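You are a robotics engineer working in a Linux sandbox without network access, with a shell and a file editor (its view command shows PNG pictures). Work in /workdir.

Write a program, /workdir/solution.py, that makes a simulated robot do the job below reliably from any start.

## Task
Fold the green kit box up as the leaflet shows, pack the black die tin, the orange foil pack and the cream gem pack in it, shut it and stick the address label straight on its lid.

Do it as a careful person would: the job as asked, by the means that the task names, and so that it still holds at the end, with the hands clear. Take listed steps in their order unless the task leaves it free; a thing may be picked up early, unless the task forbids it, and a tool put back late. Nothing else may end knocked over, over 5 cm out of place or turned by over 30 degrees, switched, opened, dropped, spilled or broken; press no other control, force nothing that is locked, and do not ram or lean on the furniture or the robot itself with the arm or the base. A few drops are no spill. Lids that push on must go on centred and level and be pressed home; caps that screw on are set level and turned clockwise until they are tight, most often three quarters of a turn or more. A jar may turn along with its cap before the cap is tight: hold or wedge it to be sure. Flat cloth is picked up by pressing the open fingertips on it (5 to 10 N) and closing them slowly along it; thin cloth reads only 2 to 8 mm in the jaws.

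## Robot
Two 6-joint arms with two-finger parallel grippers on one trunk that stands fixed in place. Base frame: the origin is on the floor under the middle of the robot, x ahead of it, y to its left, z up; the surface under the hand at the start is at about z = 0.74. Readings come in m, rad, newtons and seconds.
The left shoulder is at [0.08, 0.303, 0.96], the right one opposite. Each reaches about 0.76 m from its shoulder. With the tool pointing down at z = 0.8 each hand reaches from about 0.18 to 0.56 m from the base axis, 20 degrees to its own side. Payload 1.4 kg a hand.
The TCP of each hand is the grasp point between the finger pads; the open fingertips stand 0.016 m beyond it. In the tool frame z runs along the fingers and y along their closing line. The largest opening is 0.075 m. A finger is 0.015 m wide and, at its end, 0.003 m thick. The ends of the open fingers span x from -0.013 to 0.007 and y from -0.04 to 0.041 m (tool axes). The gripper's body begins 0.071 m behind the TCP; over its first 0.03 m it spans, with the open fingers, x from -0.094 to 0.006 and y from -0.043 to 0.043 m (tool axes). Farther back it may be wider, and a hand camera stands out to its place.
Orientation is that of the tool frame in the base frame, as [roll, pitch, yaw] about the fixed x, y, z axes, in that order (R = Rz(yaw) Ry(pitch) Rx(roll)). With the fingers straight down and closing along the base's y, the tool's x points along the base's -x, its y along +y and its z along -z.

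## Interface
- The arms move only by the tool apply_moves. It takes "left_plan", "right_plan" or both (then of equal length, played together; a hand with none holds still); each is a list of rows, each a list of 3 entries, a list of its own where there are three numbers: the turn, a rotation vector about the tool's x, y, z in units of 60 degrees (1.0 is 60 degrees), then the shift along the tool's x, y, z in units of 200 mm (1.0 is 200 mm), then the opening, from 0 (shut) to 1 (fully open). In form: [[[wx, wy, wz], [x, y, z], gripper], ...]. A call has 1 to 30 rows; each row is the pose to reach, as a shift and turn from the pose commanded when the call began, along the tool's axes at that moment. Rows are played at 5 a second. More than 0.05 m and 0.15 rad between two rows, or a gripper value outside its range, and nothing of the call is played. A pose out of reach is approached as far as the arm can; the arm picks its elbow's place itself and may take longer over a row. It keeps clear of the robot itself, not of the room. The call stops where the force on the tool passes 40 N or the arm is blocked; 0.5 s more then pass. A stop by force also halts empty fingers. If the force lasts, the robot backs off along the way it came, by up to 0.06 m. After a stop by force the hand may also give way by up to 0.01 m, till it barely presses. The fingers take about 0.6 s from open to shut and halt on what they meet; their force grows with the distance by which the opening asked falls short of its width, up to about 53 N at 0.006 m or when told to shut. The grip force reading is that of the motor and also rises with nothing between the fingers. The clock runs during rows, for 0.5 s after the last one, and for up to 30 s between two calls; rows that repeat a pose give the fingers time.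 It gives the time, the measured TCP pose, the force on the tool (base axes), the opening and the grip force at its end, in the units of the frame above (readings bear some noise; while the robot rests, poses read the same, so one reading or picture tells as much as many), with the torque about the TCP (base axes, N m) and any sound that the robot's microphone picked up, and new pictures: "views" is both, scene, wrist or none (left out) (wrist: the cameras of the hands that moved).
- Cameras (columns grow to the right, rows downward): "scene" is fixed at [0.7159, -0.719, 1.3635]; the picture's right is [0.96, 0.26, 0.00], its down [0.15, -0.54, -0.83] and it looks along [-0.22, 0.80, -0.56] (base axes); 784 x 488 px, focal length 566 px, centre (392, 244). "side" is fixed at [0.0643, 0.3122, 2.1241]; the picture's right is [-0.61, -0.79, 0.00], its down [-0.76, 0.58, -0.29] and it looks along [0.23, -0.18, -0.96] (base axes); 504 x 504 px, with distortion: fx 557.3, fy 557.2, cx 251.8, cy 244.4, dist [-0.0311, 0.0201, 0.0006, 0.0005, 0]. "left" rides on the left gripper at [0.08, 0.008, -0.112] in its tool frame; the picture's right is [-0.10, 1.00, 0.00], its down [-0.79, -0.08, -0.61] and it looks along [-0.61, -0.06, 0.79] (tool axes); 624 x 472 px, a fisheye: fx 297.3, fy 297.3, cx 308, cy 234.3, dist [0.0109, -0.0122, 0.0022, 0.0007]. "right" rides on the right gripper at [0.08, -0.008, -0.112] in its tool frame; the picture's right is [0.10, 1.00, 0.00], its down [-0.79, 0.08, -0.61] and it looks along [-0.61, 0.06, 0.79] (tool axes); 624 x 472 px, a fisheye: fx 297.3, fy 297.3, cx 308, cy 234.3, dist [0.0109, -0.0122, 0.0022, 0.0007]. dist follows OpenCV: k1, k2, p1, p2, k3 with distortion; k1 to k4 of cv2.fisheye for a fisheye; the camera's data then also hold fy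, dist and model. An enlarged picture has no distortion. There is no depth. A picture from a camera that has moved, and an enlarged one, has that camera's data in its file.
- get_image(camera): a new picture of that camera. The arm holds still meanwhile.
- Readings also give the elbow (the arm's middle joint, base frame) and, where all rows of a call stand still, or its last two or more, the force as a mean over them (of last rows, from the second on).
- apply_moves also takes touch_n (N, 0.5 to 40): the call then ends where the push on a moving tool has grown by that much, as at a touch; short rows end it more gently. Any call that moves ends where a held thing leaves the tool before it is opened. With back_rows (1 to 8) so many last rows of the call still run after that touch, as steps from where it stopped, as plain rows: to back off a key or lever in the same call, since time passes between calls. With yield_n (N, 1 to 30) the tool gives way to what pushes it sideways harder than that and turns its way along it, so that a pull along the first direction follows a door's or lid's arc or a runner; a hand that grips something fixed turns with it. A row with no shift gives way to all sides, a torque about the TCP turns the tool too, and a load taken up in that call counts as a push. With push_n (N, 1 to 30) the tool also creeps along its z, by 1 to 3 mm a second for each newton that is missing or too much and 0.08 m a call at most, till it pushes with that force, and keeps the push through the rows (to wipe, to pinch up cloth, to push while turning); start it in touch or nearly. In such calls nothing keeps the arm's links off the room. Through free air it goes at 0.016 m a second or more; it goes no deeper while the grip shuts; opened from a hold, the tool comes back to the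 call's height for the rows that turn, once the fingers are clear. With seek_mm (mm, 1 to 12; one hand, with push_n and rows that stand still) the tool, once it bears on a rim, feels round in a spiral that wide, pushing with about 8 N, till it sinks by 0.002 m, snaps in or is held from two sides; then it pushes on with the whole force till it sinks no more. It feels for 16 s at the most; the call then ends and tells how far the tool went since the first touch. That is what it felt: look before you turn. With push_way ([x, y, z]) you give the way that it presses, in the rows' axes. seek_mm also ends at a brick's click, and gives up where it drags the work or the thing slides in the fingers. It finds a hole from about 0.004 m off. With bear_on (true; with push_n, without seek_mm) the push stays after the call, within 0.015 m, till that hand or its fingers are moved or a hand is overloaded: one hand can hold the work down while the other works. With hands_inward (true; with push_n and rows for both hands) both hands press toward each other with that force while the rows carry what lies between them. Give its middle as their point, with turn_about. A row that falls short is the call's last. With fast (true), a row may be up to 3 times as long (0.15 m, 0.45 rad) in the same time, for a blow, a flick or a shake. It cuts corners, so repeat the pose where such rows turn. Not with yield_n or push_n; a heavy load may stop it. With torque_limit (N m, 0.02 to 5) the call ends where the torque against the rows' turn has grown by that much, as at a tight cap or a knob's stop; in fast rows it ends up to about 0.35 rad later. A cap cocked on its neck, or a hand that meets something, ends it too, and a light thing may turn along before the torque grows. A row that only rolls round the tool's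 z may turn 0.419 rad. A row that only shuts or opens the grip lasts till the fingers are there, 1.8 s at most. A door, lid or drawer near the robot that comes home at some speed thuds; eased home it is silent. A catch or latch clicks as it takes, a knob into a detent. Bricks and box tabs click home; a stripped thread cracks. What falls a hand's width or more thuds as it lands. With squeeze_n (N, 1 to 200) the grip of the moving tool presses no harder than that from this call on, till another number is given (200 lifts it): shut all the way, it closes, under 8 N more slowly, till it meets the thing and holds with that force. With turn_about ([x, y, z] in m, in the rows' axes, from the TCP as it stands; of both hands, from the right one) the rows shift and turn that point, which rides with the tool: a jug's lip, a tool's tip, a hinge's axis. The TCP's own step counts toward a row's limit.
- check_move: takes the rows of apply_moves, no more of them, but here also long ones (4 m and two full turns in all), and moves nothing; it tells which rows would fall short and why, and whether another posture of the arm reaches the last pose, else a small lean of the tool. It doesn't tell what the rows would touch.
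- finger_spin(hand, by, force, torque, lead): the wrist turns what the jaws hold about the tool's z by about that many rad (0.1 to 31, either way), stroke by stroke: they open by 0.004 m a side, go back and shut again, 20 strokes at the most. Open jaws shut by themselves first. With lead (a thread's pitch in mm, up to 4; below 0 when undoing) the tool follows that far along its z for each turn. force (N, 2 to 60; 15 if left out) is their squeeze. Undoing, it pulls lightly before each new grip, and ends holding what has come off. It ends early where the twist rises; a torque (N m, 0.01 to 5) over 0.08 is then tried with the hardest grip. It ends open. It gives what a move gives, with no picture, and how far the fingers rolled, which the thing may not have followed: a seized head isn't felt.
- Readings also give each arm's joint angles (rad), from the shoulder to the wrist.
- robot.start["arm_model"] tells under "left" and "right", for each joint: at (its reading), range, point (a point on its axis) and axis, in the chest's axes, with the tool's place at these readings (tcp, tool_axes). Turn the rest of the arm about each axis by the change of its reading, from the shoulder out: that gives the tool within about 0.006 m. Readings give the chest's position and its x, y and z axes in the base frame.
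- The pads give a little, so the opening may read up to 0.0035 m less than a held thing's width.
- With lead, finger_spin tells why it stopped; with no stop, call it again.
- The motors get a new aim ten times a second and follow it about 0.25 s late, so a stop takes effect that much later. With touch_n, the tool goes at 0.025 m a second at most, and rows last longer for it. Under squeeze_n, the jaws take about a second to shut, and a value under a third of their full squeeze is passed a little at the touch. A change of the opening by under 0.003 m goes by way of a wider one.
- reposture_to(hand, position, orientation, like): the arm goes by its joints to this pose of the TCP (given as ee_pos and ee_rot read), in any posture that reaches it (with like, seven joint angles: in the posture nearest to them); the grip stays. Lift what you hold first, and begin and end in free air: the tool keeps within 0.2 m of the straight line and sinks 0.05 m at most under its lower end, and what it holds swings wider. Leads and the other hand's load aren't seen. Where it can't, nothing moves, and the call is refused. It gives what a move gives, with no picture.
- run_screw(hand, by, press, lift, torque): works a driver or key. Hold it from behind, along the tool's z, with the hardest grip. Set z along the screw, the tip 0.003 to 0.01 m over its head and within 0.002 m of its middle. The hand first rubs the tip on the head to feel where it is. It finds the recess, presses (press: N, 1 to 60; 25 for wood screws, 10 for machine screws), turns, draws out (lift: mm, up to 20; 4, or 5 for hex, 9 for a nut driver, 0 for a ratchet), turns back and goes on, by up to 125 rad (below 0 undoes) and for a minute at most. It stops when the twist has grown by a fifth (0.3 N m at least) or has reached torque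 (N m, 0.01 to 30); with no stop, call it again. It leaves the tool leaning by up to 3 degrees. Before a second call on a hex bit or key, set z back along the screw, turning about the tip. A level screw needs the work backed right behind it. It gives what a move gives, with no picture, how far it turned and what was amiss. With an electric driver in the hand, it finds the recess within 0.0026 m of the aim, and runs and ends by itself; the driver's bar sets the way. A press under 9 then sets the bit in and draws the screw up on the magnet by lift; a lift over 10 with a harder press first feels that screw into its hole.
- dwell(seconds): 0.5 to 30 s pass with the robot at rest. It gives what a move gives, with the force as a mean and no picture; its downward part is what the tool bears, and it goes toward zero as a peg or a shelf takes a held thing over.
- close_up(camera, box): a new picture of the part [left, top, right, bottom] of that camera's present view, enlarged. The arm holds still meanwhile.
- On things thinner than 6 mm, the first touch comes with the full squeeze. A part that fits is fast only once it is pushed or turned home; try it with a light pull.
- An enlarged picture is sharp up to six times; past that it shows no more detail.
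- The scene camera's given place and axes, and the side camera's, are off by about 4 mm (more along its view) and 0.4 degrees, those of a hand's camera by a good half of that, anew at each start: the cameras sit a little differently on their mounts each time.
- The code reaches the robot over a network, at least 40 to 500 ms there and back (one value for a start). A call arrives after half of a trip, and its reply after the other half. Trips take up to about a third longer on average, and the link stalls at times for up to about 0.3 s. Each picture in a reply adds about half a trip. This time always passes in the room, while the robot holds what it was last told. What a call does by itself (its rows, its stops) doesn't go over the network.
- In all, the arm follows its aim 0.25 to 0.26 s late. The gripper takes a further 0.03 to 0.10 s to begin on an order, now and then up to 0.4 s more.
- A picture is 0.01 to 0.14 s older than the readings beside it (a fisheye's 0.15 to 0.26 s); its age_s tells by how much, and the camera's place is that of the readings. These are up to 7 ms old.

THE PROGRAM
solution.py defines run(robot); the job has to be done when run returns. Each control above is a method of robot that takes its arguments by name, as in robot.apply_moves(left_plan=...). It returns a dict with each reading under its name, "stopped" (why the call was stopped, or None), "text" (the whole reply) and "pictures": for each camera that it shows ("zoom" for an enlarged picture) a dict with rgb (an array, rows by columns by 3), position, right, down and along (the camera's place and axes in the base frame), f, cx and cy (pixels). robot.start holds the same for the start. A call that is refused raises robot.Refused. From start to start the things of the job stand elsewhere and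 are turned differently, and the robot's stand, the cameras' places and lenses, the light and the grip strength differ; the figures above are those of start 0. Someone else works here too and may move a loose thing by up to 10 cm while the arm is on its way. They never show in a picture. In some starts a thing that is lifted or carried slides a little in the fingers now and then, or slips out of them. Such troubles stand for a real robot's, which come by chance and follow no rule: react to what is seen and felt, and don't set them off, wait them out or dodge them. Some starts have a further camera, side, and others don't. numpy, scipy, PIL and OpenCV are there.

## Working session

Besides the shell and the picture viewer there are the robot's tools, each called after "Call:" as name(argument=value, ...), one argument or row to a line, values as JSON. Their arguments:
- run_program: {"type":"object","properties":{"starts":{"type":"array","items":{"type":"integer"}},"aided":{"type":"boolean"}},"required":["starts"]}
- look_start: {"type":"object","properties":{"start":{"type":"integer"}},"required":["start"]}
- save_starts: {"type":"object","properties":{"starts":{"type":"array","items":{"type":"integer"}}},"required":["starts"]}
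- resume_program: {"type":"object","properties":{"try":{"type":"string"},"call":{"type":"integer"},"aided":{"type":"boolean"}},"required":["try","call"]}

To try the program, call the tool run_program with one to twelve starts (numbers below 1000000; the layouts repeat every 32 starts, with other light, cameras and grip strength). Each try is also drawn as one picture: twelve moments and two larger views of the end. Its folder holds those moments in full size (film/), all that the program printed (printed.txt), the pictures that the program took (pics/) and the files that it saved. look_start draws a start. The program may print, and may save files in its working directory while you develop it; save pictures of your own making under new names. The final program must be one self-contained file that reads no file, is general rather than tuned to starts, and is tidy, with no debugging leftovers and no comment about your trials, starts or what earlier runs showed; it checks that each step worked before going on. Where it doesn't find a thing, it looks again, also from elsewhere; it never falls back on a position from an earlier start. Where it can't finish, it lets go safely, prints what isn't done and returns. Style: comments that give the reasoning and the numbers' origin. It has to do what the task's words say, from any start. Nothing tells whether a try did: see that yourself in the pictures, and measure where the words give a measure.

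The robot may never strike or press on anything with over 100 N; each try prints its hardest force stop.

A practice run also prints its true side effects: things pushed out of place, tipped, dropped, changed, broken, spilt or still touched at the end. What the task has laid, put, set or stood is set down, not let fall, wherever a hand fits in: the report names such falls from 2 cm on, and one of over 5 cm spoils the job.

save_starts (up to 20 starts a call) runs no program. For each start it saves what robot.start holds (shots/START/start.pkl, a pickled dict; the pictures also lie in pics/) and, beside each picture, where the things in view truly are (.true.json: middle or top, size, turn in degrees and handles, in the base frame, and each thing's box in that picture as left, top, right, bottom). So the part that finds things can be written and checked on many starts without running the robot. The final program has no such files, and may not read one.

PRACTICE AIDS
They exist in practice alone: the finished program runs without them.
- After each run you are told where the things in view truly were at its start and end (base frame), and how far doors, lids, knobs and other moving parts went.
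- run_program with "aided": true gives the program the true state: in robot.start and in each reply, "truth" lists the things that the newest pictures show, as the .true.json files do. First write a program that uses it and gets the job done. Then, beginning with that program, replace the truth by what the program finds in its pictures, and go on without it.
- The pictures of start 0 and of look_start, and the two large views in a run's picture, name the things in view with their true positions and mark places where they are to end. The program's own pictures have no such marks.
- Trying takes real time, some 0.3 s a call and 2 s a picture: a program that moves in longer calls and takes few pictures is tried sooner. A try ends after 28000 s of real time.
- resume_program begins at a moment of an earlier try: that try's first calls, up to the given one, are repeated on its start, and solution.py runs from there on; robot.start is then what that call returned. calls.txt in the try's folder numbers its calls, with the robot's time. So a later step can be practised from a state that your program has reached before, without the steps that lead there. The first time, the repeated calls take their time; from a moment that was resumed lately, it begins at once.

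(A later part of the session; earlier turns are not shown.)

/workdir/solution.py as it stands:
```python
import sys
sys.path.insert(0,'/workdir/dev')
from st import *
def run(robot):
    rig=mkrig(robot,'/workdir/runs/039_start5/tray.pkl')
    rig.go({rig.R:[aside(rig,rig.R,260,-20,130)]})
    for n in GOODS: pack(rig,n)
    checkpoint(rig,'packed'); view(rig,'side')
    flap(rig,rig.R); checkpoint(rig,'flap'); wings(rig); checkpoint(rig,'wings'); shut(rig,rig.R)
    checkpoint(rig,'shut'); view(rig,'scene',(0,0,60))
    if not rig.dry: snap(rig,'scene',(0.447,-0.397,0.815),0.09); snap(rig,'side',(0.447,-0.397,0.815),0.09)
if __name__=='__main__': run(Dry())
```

View /tmp/a.png

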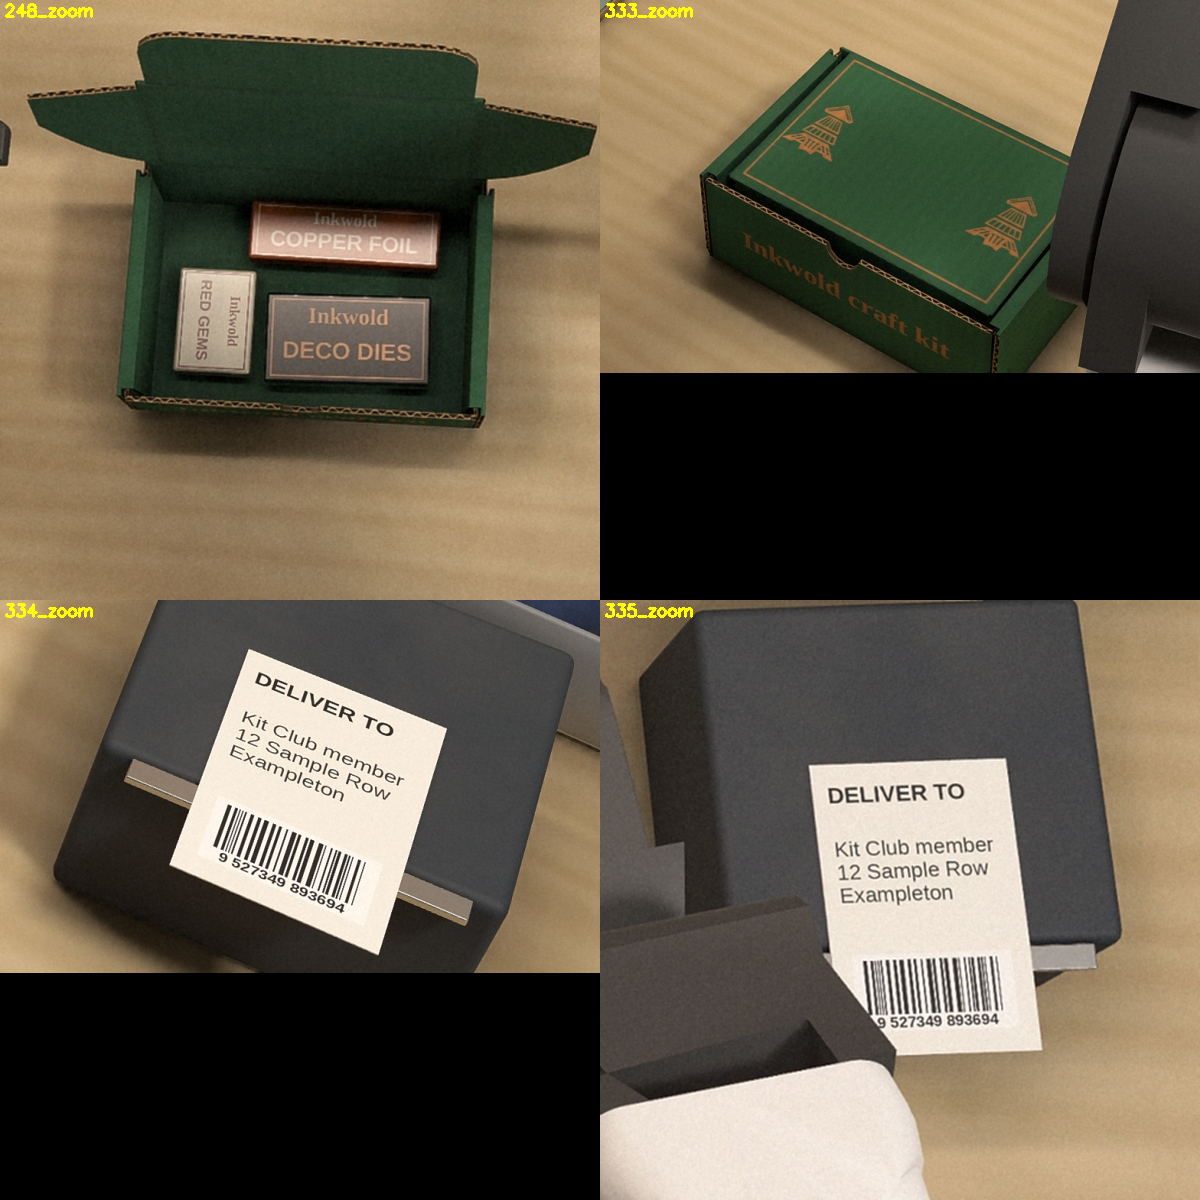

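```bash
cd /workdir; ls dev runs | head -100; wc -l dev/*.py solution.py
```

```text
dev:
__pycache__
base.py
box.py
clear.py
colfit.py
drv.py
exp.py
exp2.py
fit0.py
fit1.py
lg.sh
maps.py
mont.py
mot.py
mot2.py
rect0.py
st.py
stiff.py

runs:
002_start0
003_start5
005_start5
006_start0
007_start5
008_start5
009_start5
010_start5
011_start5
012_start5
013_start5
014_start5
015_start5
016_start5
017_start5
018_start5
019_start5
020_start5
021_start5
022_start5
023_start5
024_start5
025_start5
026_start5
027_start5
028_start5
029_start5
030_start5
031_start5
032_start5
033_start5
034_start5
035_start5
036_start5
037_start5
038_start5
039_start5
040_start5
041_start5
042_start5
043_start5
044_start5
045_start5
046_start5
047_start5
048_start5
049_start5
050_start5
051_start5
052_start5
053_start5
   67 dev/base.py
   25 dev/box.py
   39 dev/clear.py
   31 dev/colfit.py
   63 dev/drv.py
   70 dev/exp.py
   54 dev/exp2.py
   73 dev/fit0.py
   32 dev/fit1.py
   17 dev/maps.py
   13 dev/mont.py
   79 dev/mot.py
   70 dev/mot2.py
   15 dev/rect0.py
  261 dev/st.py
   12 dev/stiff.py
   12 solution.py
  933 total
```

```bash
cd /workdir; cat dev/st.py
```

```text
from drv import *
NEAR=np.array([0,-1.]); X=np.array([1.,0])
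def attitude(cam,lean):
    c=np.r_[unit(cam),0]; up=np.array([0,0,1.]); p=np.cross(up,c); l=np.r_[lean,0]
    return rv(-c*rad(l@p))@rv(p*rad(l@c))@np.array([c,np.cross(-up,c),-up]).T
def spot(B,p,lean=(0,0),cam=NEAR,width=0,point=(0,0,16),force=(0,0,0)):
    R=B[:3,:3]@attitude(cam,lean); at=np.array(point)/1000
    return Goal(pose(R,app(B,np.array(p)/1000)-R@at),width/75,B[:3,:3]@np.array(force,float),at)
def side(h): return 1 if h.name=='right' else -1
def other(rig,h): return rig.L if h is rig.R else rig.R
def hand(rig,s): return rig.R if s>0 else rig.L
def aside(rig,h,x=200,y=-20,z=130): return spot(rig.B,(side(h)*x,y,z),(side(h)*10,0))
def rise(rig,h,z=110):
    g=h.goal or Goal(h.aim,h.grip); d=max(0,z/1000+0.74-app(g.T,TIP)[2])
    return g.but(force=(0,0,0)).shifted([0,0,d])
def travel(rig,h,g,z=110):
    """up, across, and to g"""
    d=max(0,z/1000+0.74-app(g.T,TIP)[2])
    return [rise(rig,h,z),g.shifted([0,0,d]),g]
def prise(rig,h,hinge,out,length,cam,top,pitch=0,squeeze=12,down=24,now=0,z=110,seek=False):
    B=rig.B; out=np.array(out,float); hinge=np.array(hinge,float); cam=np.array(cam,float)
    sg=-np.sign(attitude(cam,(0,0))[:2,1]@out); w0=min(75,length+7)
    def at(b,w,ask,dz=0,f=0,shift=0):
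        return spot(B,np.r_[hinge+out*(length-w+shift),3+dz],out*(np.degrees(3/w)-b)+cam*pitch,cam,ask,(min(pitch,6),sg*(w/2+1),16),(0,0,-f))
    def mid(g): return g.but(at=g.at*[1,0,1])
    sh=-3 if seek else 3
    if seek:
        def edge(x,dz,f=0): return spot(B,np.r_[hinge+out*(length+x),dz],out*6,cam,75,(0,-sg*37.5,16),(0,0,-f))
        rig.go({h:travel(rig,h,edge(6,14),z)}); rig.go({h:[edge(6,0,2),edge(-3,0,2)]},step=0.005); rep(rig,h,'edge')
        rig.go({h:[mid(at(0,w0,w0,0,down/2,sh)),mid(at(0,w0,w0,0,down,sh))]})
        hinge=hinge-out*2; sh=-1
    else:
        rig.go({h:travel(rig,h,at(0,w0,w0,14,shift=3),z)})
        rig.go({h:[at(0,w0,w0,0,shift=3),mid(at(0,w0,w0,0,down/2,3)),mid(at(0,w0,w0,0,down,3))]},step=0.007)
    rig.go({h:[mid(at(0,w0,length-8,0,down,sh))]},squeeze_n=squeeze); rep(rig,h,'squeezed'); w=length if rig.dry else h.width*1000
    rig.go({h:[at(b,w,length-8,0,down) for b in np.linspace(0,top,int(top/6)+2)]}); rep(rig,h,'rolled')
    rig.go({h:[at(top,w,75,0,5),at(top,w,75,10),at(top/2,w,75,70)]},squeeze_n=200)
def holder(rig,h,p,f=0,l=22,cam=NEAR): return spot(rig.B,p,(side(h)*l,0),cam,force=(0,0,-f))
def press(rig,h,p,f=25,z=110,l=22,cam=NEAR):
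    rig.go({h:travel(rig,h,holder(rig,h,(*p,16),0,l,cam),z)})
    rig.go({h:[holder(rig,h,(*p,4),0,l,cam),holder(rig,h,(*p,3),f/2,l,cam),holder(rig,h,(*p,2),f,l,cam)]},step=0.006); rep(rig,h,'press')
def elastic(a): return np.minimum(a/10,1)
CREASE=1.8   # N mm per mm of crease
def name(s,n): return ('right ' if s>0 else 'left ')+n
def expect(rig,n,a):
    if rig.dry: rig.ang[n]=a
def fold(rig,h,hinge,out,length,span,cam,to,leans,z=110,r1=None,peek=False,preload=0,z0=1,wait=0,extra=0):
    B=rig.B; out=np.array(out,float); hinge=np.r_[hinge,1.5]; r1=r1 or length-15
    def at(a,r,dz=0,push=1,fr=0):
        e=np.r_[out*cd(a),sd(a)]; t=np.r_[-out*sd(a),cd(a)]
        l=[np.interp(a,[x[0] for x in leans],[x[1][k] for x in leans]) for k in (0,1)]
        return spot(B,hinge+e*r-t*np.interp(a,[0,40,90],[0,4,8])+[0,0,dz],l,cam,force=t*push*CREASE*span*elastic(a)/r-e*fr)
    rig.go({h:travel(rig,h,at(0,length+8,15),z)})
    rig.go({h:[at(0,length+6,z0),at(0,length-8,z0,fr=preload)]},step=0.006); rep(rig,h,'under')
    arc=np.linspace(0,to,int(to/13)+1)[1:]; path=[at(a,np.interp(a,[10,55],[length-9,r1]),fr=np.interp(a,[25,50],[preload,0])) for a in arc]
    if extra: path.append(at(to,r1,push=1+extra*r1/(CREASE*span*elastic(to))))
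    if peek:
        for part in np.array_split(np.arange(len(arc)),4): rig.go({h:[path[i] for i in part]}); rep(rig,h,round(arc[part[-1]])); look(rig,h.name,True)
    else: rig.go({h:path}); rep(rig,h,'folded')
    if wait: rig.robot.dwell(seconds=wait); rep(rig,h,'waited'); look(rig,h.name,True)
    rig.go({h:[at(a,r1,push=0) for a in np.linspace(to-15,65,4)]+[at(65,r1,55,0)]})
def prise_all(rig):
    for s in (1,-1):
        h=hand(rig,s); rig.busy=('inner wall','wall top','outer wall')
        prise(rig,h,(s*174.1,0),(s,0),67.1,NEAR,42); look(rig); expect(rig,name(s,'inner wall'),15); rig.busy=('back',)
        prise(rig,h,(s*95,90),(s,0),57.4,NEAR,36,pitch=25,z=60); expect(rig,name(s,'back ear'),12); rig.busy=()
        rig.go({h:[rise(rig,h),aside(rig,h)]})
    look(rig)
def back_ears(rig):
    for s in (1,-1):
        h=hand(rig,s); o=other(rig,h); rig.busy=(name(s,'back ear'),)
        press(rig,o,(-s*42,28),l=20)
        fold(rig,h,(s*95,90),(s,0),57.4,63,NEAR,164,[(0,(s*42,0)),(60,(s*35,0)),(120,(s*25,0))])
        expect(rig,name(s,'back ear'),85); rig.busy=()
        rig.go({h:[rise(rig,h),aside(rig,h)],o:[rise(rig,o),aside(rig,o)]}); look(rig)
def front_wall(rig):
    h=rig.L; o=rig.R; rig.busy=('front',)
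    for k in range(2):
        prise(rig,h,(-40,-61.5),NEAR,69.4,-X,36 if k else 24,pitch=10,squeeze=14,down=26,z=60 if k else 110)
    look(rig); press(rig,o,(55,30))
    fold(rig,h,(-40,-61.5),NEAR,69.4,190,-X,146,[(0,(-15,-5)),(60,(-20,-15)),(120,(-25,-15))],preload=4,z0=2,wait=6,extra=5)
    expect(rig,'front wall',90); rig.busy=()
    rig.go({h:[rise(rig,h)],o:[rise(rig,o),aside(rig,o)]}); look(rig)

from box import unfold
def yaw_of(B): return np.arctan2(B[1,0],B[0,0])
def wrap(a): return (a+np.pi)%(2*np.pi)-np.pi
def drag(rig,turn,shift,f=8):
    W=pose(rz(-np.pi/2),rig.B[:3,3]); sh=W[:3,:3].T@np.r_[shift,0]*1000
    def at(h,t,z,down=0,pull=0):
        p=lambda t: rz(turn*(t-0.5))@[side(h)*115,0,0]+sh*t
        u=unit(p(t+0.01)-p(t))
        return spot(W,p(t)+[0,0,z],(side(h)*20,-10),force=u*pull-[0,0,down])
    rig.go({h:travel(rig,h,at(h,0,14),40) for h in rig.hands})
    rig.go({h:[at(h,0,3),at(h,0,2,f)] for h in rig.hands},step=0.006)
    rig.go({h:[at(h,t,2,f,0.6*f) for t in np.linspace(0,1,7)]+[at(h,1,3,f/3),at(h,1,25)] for h in rig.hands},step=0.015)
def place(rig,x,y):
    for k in range(12):
        e=wrap(-np.pi/2-yaw_of(rig.B)); d=np.array([x,y])-rig.B[:2,3]
        if abs(e)<rad(3) and np.abs(d).max()<0.008 or rig.dry and k: break
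        drag(rig,np.clip(2*e,-1.1,1.1),1.9*d*min(1,0.05/np.linalg.norm(d))); look(rig)
    if rig.dry: rig.B=pose(rz(-np.pi/2),[x,y,0.74])
def pinch(rig,h,g,gap=30,squeeze=200,z=110,back=35):
    up=g.but(grip=gap/75); pre=up.shifted(-g.T[:3,2]*back/1000)
    rig.go({h:travel(rig,h,pre,z)+[up]})
    rig.go({h:[g.but(grip=0)]},squeeze_n=squeeze); rep(rig,h,'pinched')
def unpinch(rig,h,gap=22,back=45):
    g=h.goal.but(grip=gap/75,force=(0,0,0)); rig.go({h:[g,g,g.shifted(-g.T[:3,2]*back/1000)]},squeeze_n=200)
def front_ear(rig,s,to=153):
    h=hand(rig,s); o=other(rig,h); B=rig.B; rig.busy=('front wall',)
    a0=rig.ang['front wall']; F=unfold({'front wall':a0})['front wall']
    rig.go({h:[rise(rig,h),aside(rig,h)]}); pinch(rig,o,spot(B,app(F,(-s*62,-61.5-42,1.5)),(-s*30,a0-90),-s*X))
    rig.busy=(name(s,'front ear'),)
    def at(a,push=1,v=42,r=43,off=0):
        e=np.array([s*cd(a),0,sd(a)]); t=np.array([-s*sd(a),0,cd(a)])
        off+=np.interp(a,[0,60,90,160],[20,14,5,8])
        return spot(B,app(F,(s*95,-61.5-v,1.5)+e*r-t*off),(s*np.interp(a,[0,90],[10,22]),a0-90),force=F[:3,:3]@t*push*CREASE*63/r*elastic(a))
    rig.go({h:travel(rig,h,at(0,off=8))})
    rig.go({h:[at(a) for a in np.linspace(0,to,13)]}); rep(rig,h,'ear'); look(rig,h.name,True)
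    rig.go({h:[at(a,0) for a in np.linspace(to-15,70,4)]+[at(70,0,110)]})
    expect(rig,name(s,'front ear'),85); rig.busy=('front wall',); unpinch(rig,o); rig.busy=()
    rig.go({h:[rise(rig,h),aside(rig,h)],o:[rise(rig,o),aside(rig,o)]}); look(rig)
def raise_back(rig,h,to=88,half=46):
    o=other(rig,h); B=rig.B; rig.busy=('back ear',)
    def at(k,a,lean,u,v,down=3):
        F=unfold({'back wall':a})['back wall']
        return spot(B,app(F,(side(k)*95.5,61.5+v,1.5+u)),(0,-lean),force=(0,0,-down))
    def turn(k,a0,a1,lean,u,v):
        for a in np.linspace(a0,a1,8)[1:] if rig.dry else ():
            expect(rig,'back wall',a); rig.go({k:[at(k,a,lean+a-a0,u,v)]})
        if not rig.dry: rig.go({k:[at(k,a,lean+a-a0,u,v) for a in np.linspace(a0,a1,8)[1:]]})
        rep(rig,k,'turned'); look(rig)
    pinch(rig,o,at(o,0,5,28,32,0)); turn(o,0,half,5,28,32); B=rig.B; a=rig.ang['back wall']
    pinch(rig,h,at(h,a,a-43,36,32,0),z=140); unpinch(rig,o,back=60)
    rig.go({o:[spot(B,(side(o)*140,-10,120),(side(o)*10,-35)),spot(B,(side(o)*220,-30,110),(side(o)*10,-20))]})
    turn(h,a,to,a-43,36,32)
    rig.go({h:[h.goal.but(force=(0,0,-9))]}); rep(rig,h,'held'); look(rig); rig.busy=()
def roll(rig,h,y=-12,peek=True,d0=13,N0=14):
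    s=side(h); B=rig.B; sg=-s*np.sign(attitude(NEAR,(0,0))[0,1]); N=[name(s,n) for n in ('outer wall','wall top','inner wall')]; rig.busy=N
    def at(a,b,c,d,lean,w=0,f=0,off=2.7,dz=0,pitch=24,along=0,inward=0):
        F=unfold(dict(zip(N,(a,b,c))))[N[2]]; p=app(F,(s*(174.1+d),y,1.5-off))+[0,0,dz]
        if w is None: w=min(75,(99-s*p[0])/cd(lean))
        return spot(B,p,(s*lean,-pitch),NEAR,w,(min(6,pitch/3),sg*(w/2+1),16),F[:3,2]*f+F[:3,0]*s*along-[s*inward,0,0])
    c0=rig.ang[N[2]]
    def edge(a,b,c,over,f=0,dz=0,pitch=10):
        F=unfold(dict(zip(N,(a,b,c))))[N[2]]
        return spot(B,app(F,(s*(241.2-over),y,0))+[0,0,dz],(s*32,-pitch),NEAR,0,(0,sg*4.5,4),F[:3,2]*f)
    rig.go({h:travel(rig,h,edge(0,0,c0,-10,dz=8))})
    rig.go({h:[edge(0,0,c0,-8),edge(0,0,c0,4)]},step=0.006); rep(rig,h,'under')
    parts=[[edge(4,2,c0+4,4,1),edge(12,3,c0+5,4,1.5),edge(24,3,c0+5,4,1.5,pitch=14),edge(36,3,c0+5,4,1.5,pitch=18)],[at(52,3,c0+5,52,32,f=2),at(65,3,c0+5,46,32,f=2),at(78,3,c0+5,36,30,f=2),at(90,4,c0+5,d0+8,30,f=3)],
      [at(90,12,22,d0,30,25,f=N0,along=-4)],[at(90,30,22,d0,30,25,f=N0,along=-2),at(90,50,22,d0,30,25,f=N0)],[at(90,70,22,d0,30,25,f=N0,inward=2),at(90,90,22,d0,30,None,f=N0,inward=6)],
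      [at(90,90,24,26,22,None,f=8,inward=6),at(90,90,28,38,12,None,f=6,inward=5)],[at(90,90,50,42,0,None,f=5,inward=4),at(90,90,68,44,0,None,f=5,inward=4)]]
    for p in parts:
        rig.go({h:p}); rep(rig,h,'roll')
    look(rig,'side',True)
def squeeze(rig,h,y=-12):
    s=side(h); at=lambda z,w=0,f=0: spot(rig.B,(s*95,y,z),(0,-24),NEAR,w,force=(0,0,-f))
    rig.go({h:[at(28,16),at(26,0)]},squeeze_n=30); rep(rig,h,'shut'); look(rig,'side',True)
    rig.go({h:[at(24,0,4),at(22,0,8),at(19,0,8)]},squeeze_n=8); rep(rig,h,'eased'); look(rig,'side',True)
    for n in ('outer wall','wall top','inner wall'): expect(rig,name(s,n),90)
def seat(rig,h,y=-8,forces=(12,22)):
    s=side(h); rig.busy=[name(s,n) for n in ('outer wall','wall top','inner wall')]
    at=lambda z,f=0: spot(rig.B,(s*90,y,z),(0,-8),s*X,0,force=(0,0,-f))
    rig.go({h:[rise(rig,h,95),at(95),at(79)]})
    for f in forces:
        rig.go({h:[at(73,f/4),at(72,f)]},step=0.004); rep(rig,h,'seat'); look(rig,'side',True)
    rig.go({h:[at(100)]}); look(rig)
def square_front(rig,h):
    s=side(h); at=lambda y,z,f=0: spot(rig.B,(s*75,y,z),(s*20,-15),s*X,0,force=(0,f,0))
    rig.busy=('front wall',); rig.go({h:[rise(rig,h,100),at(-82,100),at(-82,55)]})
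    rig.go({h:[at(-68,55),at(-63,55,3)]},step=0.007); look(rig); rig.go({h:[at(-80,55),at(-80,100)]}); look(rig)
def hold_front(rig,h,f=10,x=55,v=42,lean=30):
    s=side(h); B=rig.B; rig.busy=('front wall',)
    def at(a,f=0): return spot(B,app(unfold({'front wall':a})['front wall'],(s*x,-61.5-v,1.5)),(s*lean,a-90),s*X,force=(0,0,-f))
    pinch(rig,h,at(rig.ang['front wall'])); expect(rig,'front wall',90); rig.go({h:[at(90,f/2),at(90,f)]}); rep(rig,h,'front held'); look(rig); rig.busy=()
def clear(rig):
    rig.go({h:[rise(rig,h),aside(rig,h)] for h in rig.hands}); look(rig)
GOODS={'black die tin':((95,52,16),(25,-15),0,0,16),'orange foil pack':((110,34,18),(18,37),0,-22,16),'cream gem pack':((44,60,16),(-50,-12),90,0,8)}
def reachable(rig,h,gs):
    q=h.qc
    try:
        for g in gs: q=rig.command(h,g,q)[1]
    except RuntimeError: return False
    return (np.minimum(q-h.kin.lim[:,0],h.kin.lim[:,1]-q)>0.03).all()
import glob
TRUE5=sum([(lambda d: d if isinstance(d,list) else d['things'])(json.load(open(f))) for f in glob.glob('/workdir/shots/5/pics/*.true.json')],[])
def find_good(rig,n):
    r=rig.robot.get_image(camera='side'); t=[t for t in r['truth']+TRUE5 if t['name']==n][0]
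    return pose(rz(rad(t['yaw'])),[*t['centre'][:2],t['foot_top_z'][0]])
def pack(rig,n):
    h=rig.L; (l,w,t),(x,y),turn,lean,pitch=GOODS[n]; G=find_good(rig,n)@pose(rz(rad(turn))); B=rig.B
    def grasp(G,z,width,roll=0): return spot(G,(-4,0,z),(-pitch,roll),-X,width,(6,0,16))
    for flip in (0,np.pi):
        F=G@pose(rz(flip))
        if reachable(rig,h,[grasp(F,60,75),grasp(F,8,75)]): break
    rig.go({h:travel(rig,h,grasp(F,40,min(75,w+22)))+[grasp(F,8,min(75,w+22))]}); rep(rig,h,'at')
    rig.go({h:[grasp(F,8,0)]},squeeze_n=20); rep(rig,h,'gripped')
    def there(z,dx=0,k=1,width=0):
        a=rad(lean*k); P=B@pose(rv([-a,0,0]),np.array([x+dx,y*k-(1-k)*10,3+z+abs(np.sin(a))*w/2])/1000)
        return grasp(P,8,width)
    rig.go({h:[grasp(F,110,0),there(105,-230-x,0),there(100,0,0),there(55,0,0.5),there(12)]}); rep(rig,h,'over')
    rig.go({h:[there(2)]},step=0.005); rep(rig,h,'down')
    rig.go({h:[there(2,width=w+5)]},squeeze_n=200); rep(rig,h,'open')
    rig.go({h:[there(25,width=w+5),there(60,0,0.5,w+5),there(100,0,0,w+5),there(105,-230-x,0,w+5)]}); look(rig)
    if not rig.dry:
        P=inv(rig.B)@find_good(rig,n); print(n,P[:3,3]*1000,np.degrees(yaw_of(P)))
def wing(rig,s,to=154,peek=True):
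    h=hand(rig,s); B=rig.B; n=name(s,'lid wing'); rig.busy=(n,); b0=rig.ang['back wall']; l0=rig.ang.get('lid',0)
    def at(a,r=48,off=3,push=1,give=1):
        K=[0,15,60,90,120,170]
        F=unfold({'back wall':b0+give*np.interp(a,K,[0,90-b0,90-b0,88-b0,84-b0,84-b0]),'lid':l0+give*np.interp(a,K,[0,4,3,0,-2,-4]),n:a})[n]
        return spot(B,app(F,(s*(86.8+r),130.5+62,-off)),(s*55,-np.interp(a,[20,90],[10,45])),s*X,0,force=F[:3,2]*push*4*elastic(a))
    rig.go({h:[rise(rig,h,130),spot(B,(s*185,-10,135),(s*40,0),s*X),at(0,95,18),at(0,50,18)]})
    arc=np.linspace(0,to,14)
    for part in np.array_split(arc,4 if peek else 1):
        rig.go({h:[at(a) for a in part]}); rep(rig,h,'wing %d'%part[-1]); look(rig,h.name,True)
    rig.robot.dwell(seconds=3)
    rig.go({h:[at(a,push=0,give=0.3) for a in np.linspace(to-20,75,5)]+[at(75,off=50,push=0,give=0)]}); expect(rig,n,95); rig.busy=(); look(rig)
def wings(rig):
    for s in (-1,1):
        h=hand(rig,s); o=other(rig,h)
        rig.go({h:[rise(rig,h),aside(rig,h)]}); hold_front(rig,o,12,38,47,50); wing(rig,s); rig.busy=('front wall',); unpinch(rig,o); rig.busy=()
        rig.go({o:[rise(rig,o),aside(rig,o,y=-40)]}); look(rig)
def lidframe(b,l,f): return unfold({'back wall':b,'lid':l,'tuck flap':f})
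def states(rig,h,names,rows,at,msg,more=None):
    if rig.dry:
        for x in rows: rig.ang.update(dict(zip(names,x))); rig.go({h:[at(*x)],**({more[0]:[more[1](*x)]} if more else {})})
    else:
        rig.go({h:[at(*x) for x in rows],**({more[0]:[more[1](*x) for x in rows]} if more else {})}); rep(rig,h,msg); look(rig,h.name,True)
def flap(rig,h,to=108):
    s=side(h); o=other(rig,h); B=rig.B; rig.busy=('lid',)
    def held(b,l,down=0): return spot(B,app(lidframe(b,l,0)['lid'],(-s*68,130.5+58,1.5)),(-s*70,90-b-l),-s*X,0,force=(0,0,-down))
    def at(f,off=3,push=1):
        F=lidframe(89,0,f)['tuck flap']; return spot(B,app(F,(s*15,250.2+48,-off)),(s*50,-np.interp(f,[0,60],[8,25])),s*X,0,force=F[:3,2]*push*6*elastic(f))
    pinch(rig,o,held(rig.ang['back wall'],rig.ang['lid']),gap=44,z=140,back=95); rig.go({o:[held(89,0,6)]}); expect(rig,'back wall',89); look(rig,o.name,True)
    rig.busy=('lid','tuck flap')
    rig.go({h:[rise(rig,h,130),at(0,20).shifted(B[:3,:3]@[s*0.12,-0.06,0]),at(0,20).shifted(B[:3,:3]@[s*0.10,0,0]),at(0,20)]})
    for part in np.array_split(np.linspace(0,to,10),2): states(rig,h,['tuck flap'],[(f,) for f in part],at,'flap')
    rig.go({h:[at(f,push=0) for f in np.linspace(to-15,50,4)]+[at(50,25,0)]}); expect(rig,'tuck flap',58)
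    rig.go({h:[h.goal.shifted(B[:3,:3]@[s*0.13,0,0]),aside(rig,h)]}); look(rig)
    unpinch(rig,o,gap=30,back=100); rig.busy=(); rig.go({o:[aside(rig,o)]}); look(rig)
def shut(rig,h,to=110):
    s=side(h); o=other(rig,h); B=rig.B; rig.busy=('tuck flap','lid'); N=['lid','tuck flap']; b=84.4; w=66; y0=26
    def top(l,f=0,n=20,up=0):
        a=180-b-l; z=70.1+(68.7-y0+5)*np.tan(rad(a))+1.5/cd(a); lean=np.degrees(np.arcsin((z-72)/w)); sg=-s*np.sign(attitude(NEAR,(0,0))[0,1])
        return spot(B,(-s*95,y0,72+up),(-s*lean,-8),NEAR,w,(2,sg*(w/2+1),16),(0,0,-n))
    def corner(l,f,n=0,off=3,r=16,x=30):
        F=lidframe(b,l,f)['tuck flap']; return spot(B,app(F,(s*x,250.2+r,-off)),(s*52,-15),s*X,0,force=F[:3,2]*n)
    def face(l,f,n=0,off=3): return corner(l,f,n,off,46,-30)
    f=rig.ang['tuck flap']
    rig.go({h:travel(rig,h,corner(-2,f,0,20),240)})
    states(rig,h,N,[(-2,f,0)]+[(a,f,2.5) for a in (10,20,30,40,52,59)],corner,'lowered')
    rig.go({o:travel(rig,o,top(57,0,0,20),150)}); rig.go({o:[top(57,0,0,2),top(57,0,10),top(57)]},step=0.007); rep(rig,o,'on lid')
    rig.go({h:[corner(57,f,0,20),corner(57,f,0,12,46),face(57,f,0,12)]}); look(rig,h.name,True)
    hold=(o,lambda l,f,n: top(l))
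    states(rig,h,N,[(57,f,0),(57,68,1),(57,80,2.5),(57,92,3.5),(58,to,5)],face,'push',hold); rep(rig,o)
    states(rig,h,N,[(63,to,5),(68,to,5),(72,to-3,4.5)],face,'push',hold); rep(rig,o)
    rig.go({h:[face(70,100,0,20),face(66,100,0,30).shifted([0,0,0.02]),aside(rig,h,200,-80,140)]}); look(rig,o.name,True)
    for part in ([(80,95),(88,90)],[(94,85),(98,85)]): states(rig,o,N,part,top,'down')
    rig.robot.dwell(seconds=5)
    rig.go({o:[top(96,0,0,5),top(96,0,0,70),aside(rig,o,z=160)]}); look(rig); rig.robot.dwell(seconds=20); look(rig)
```

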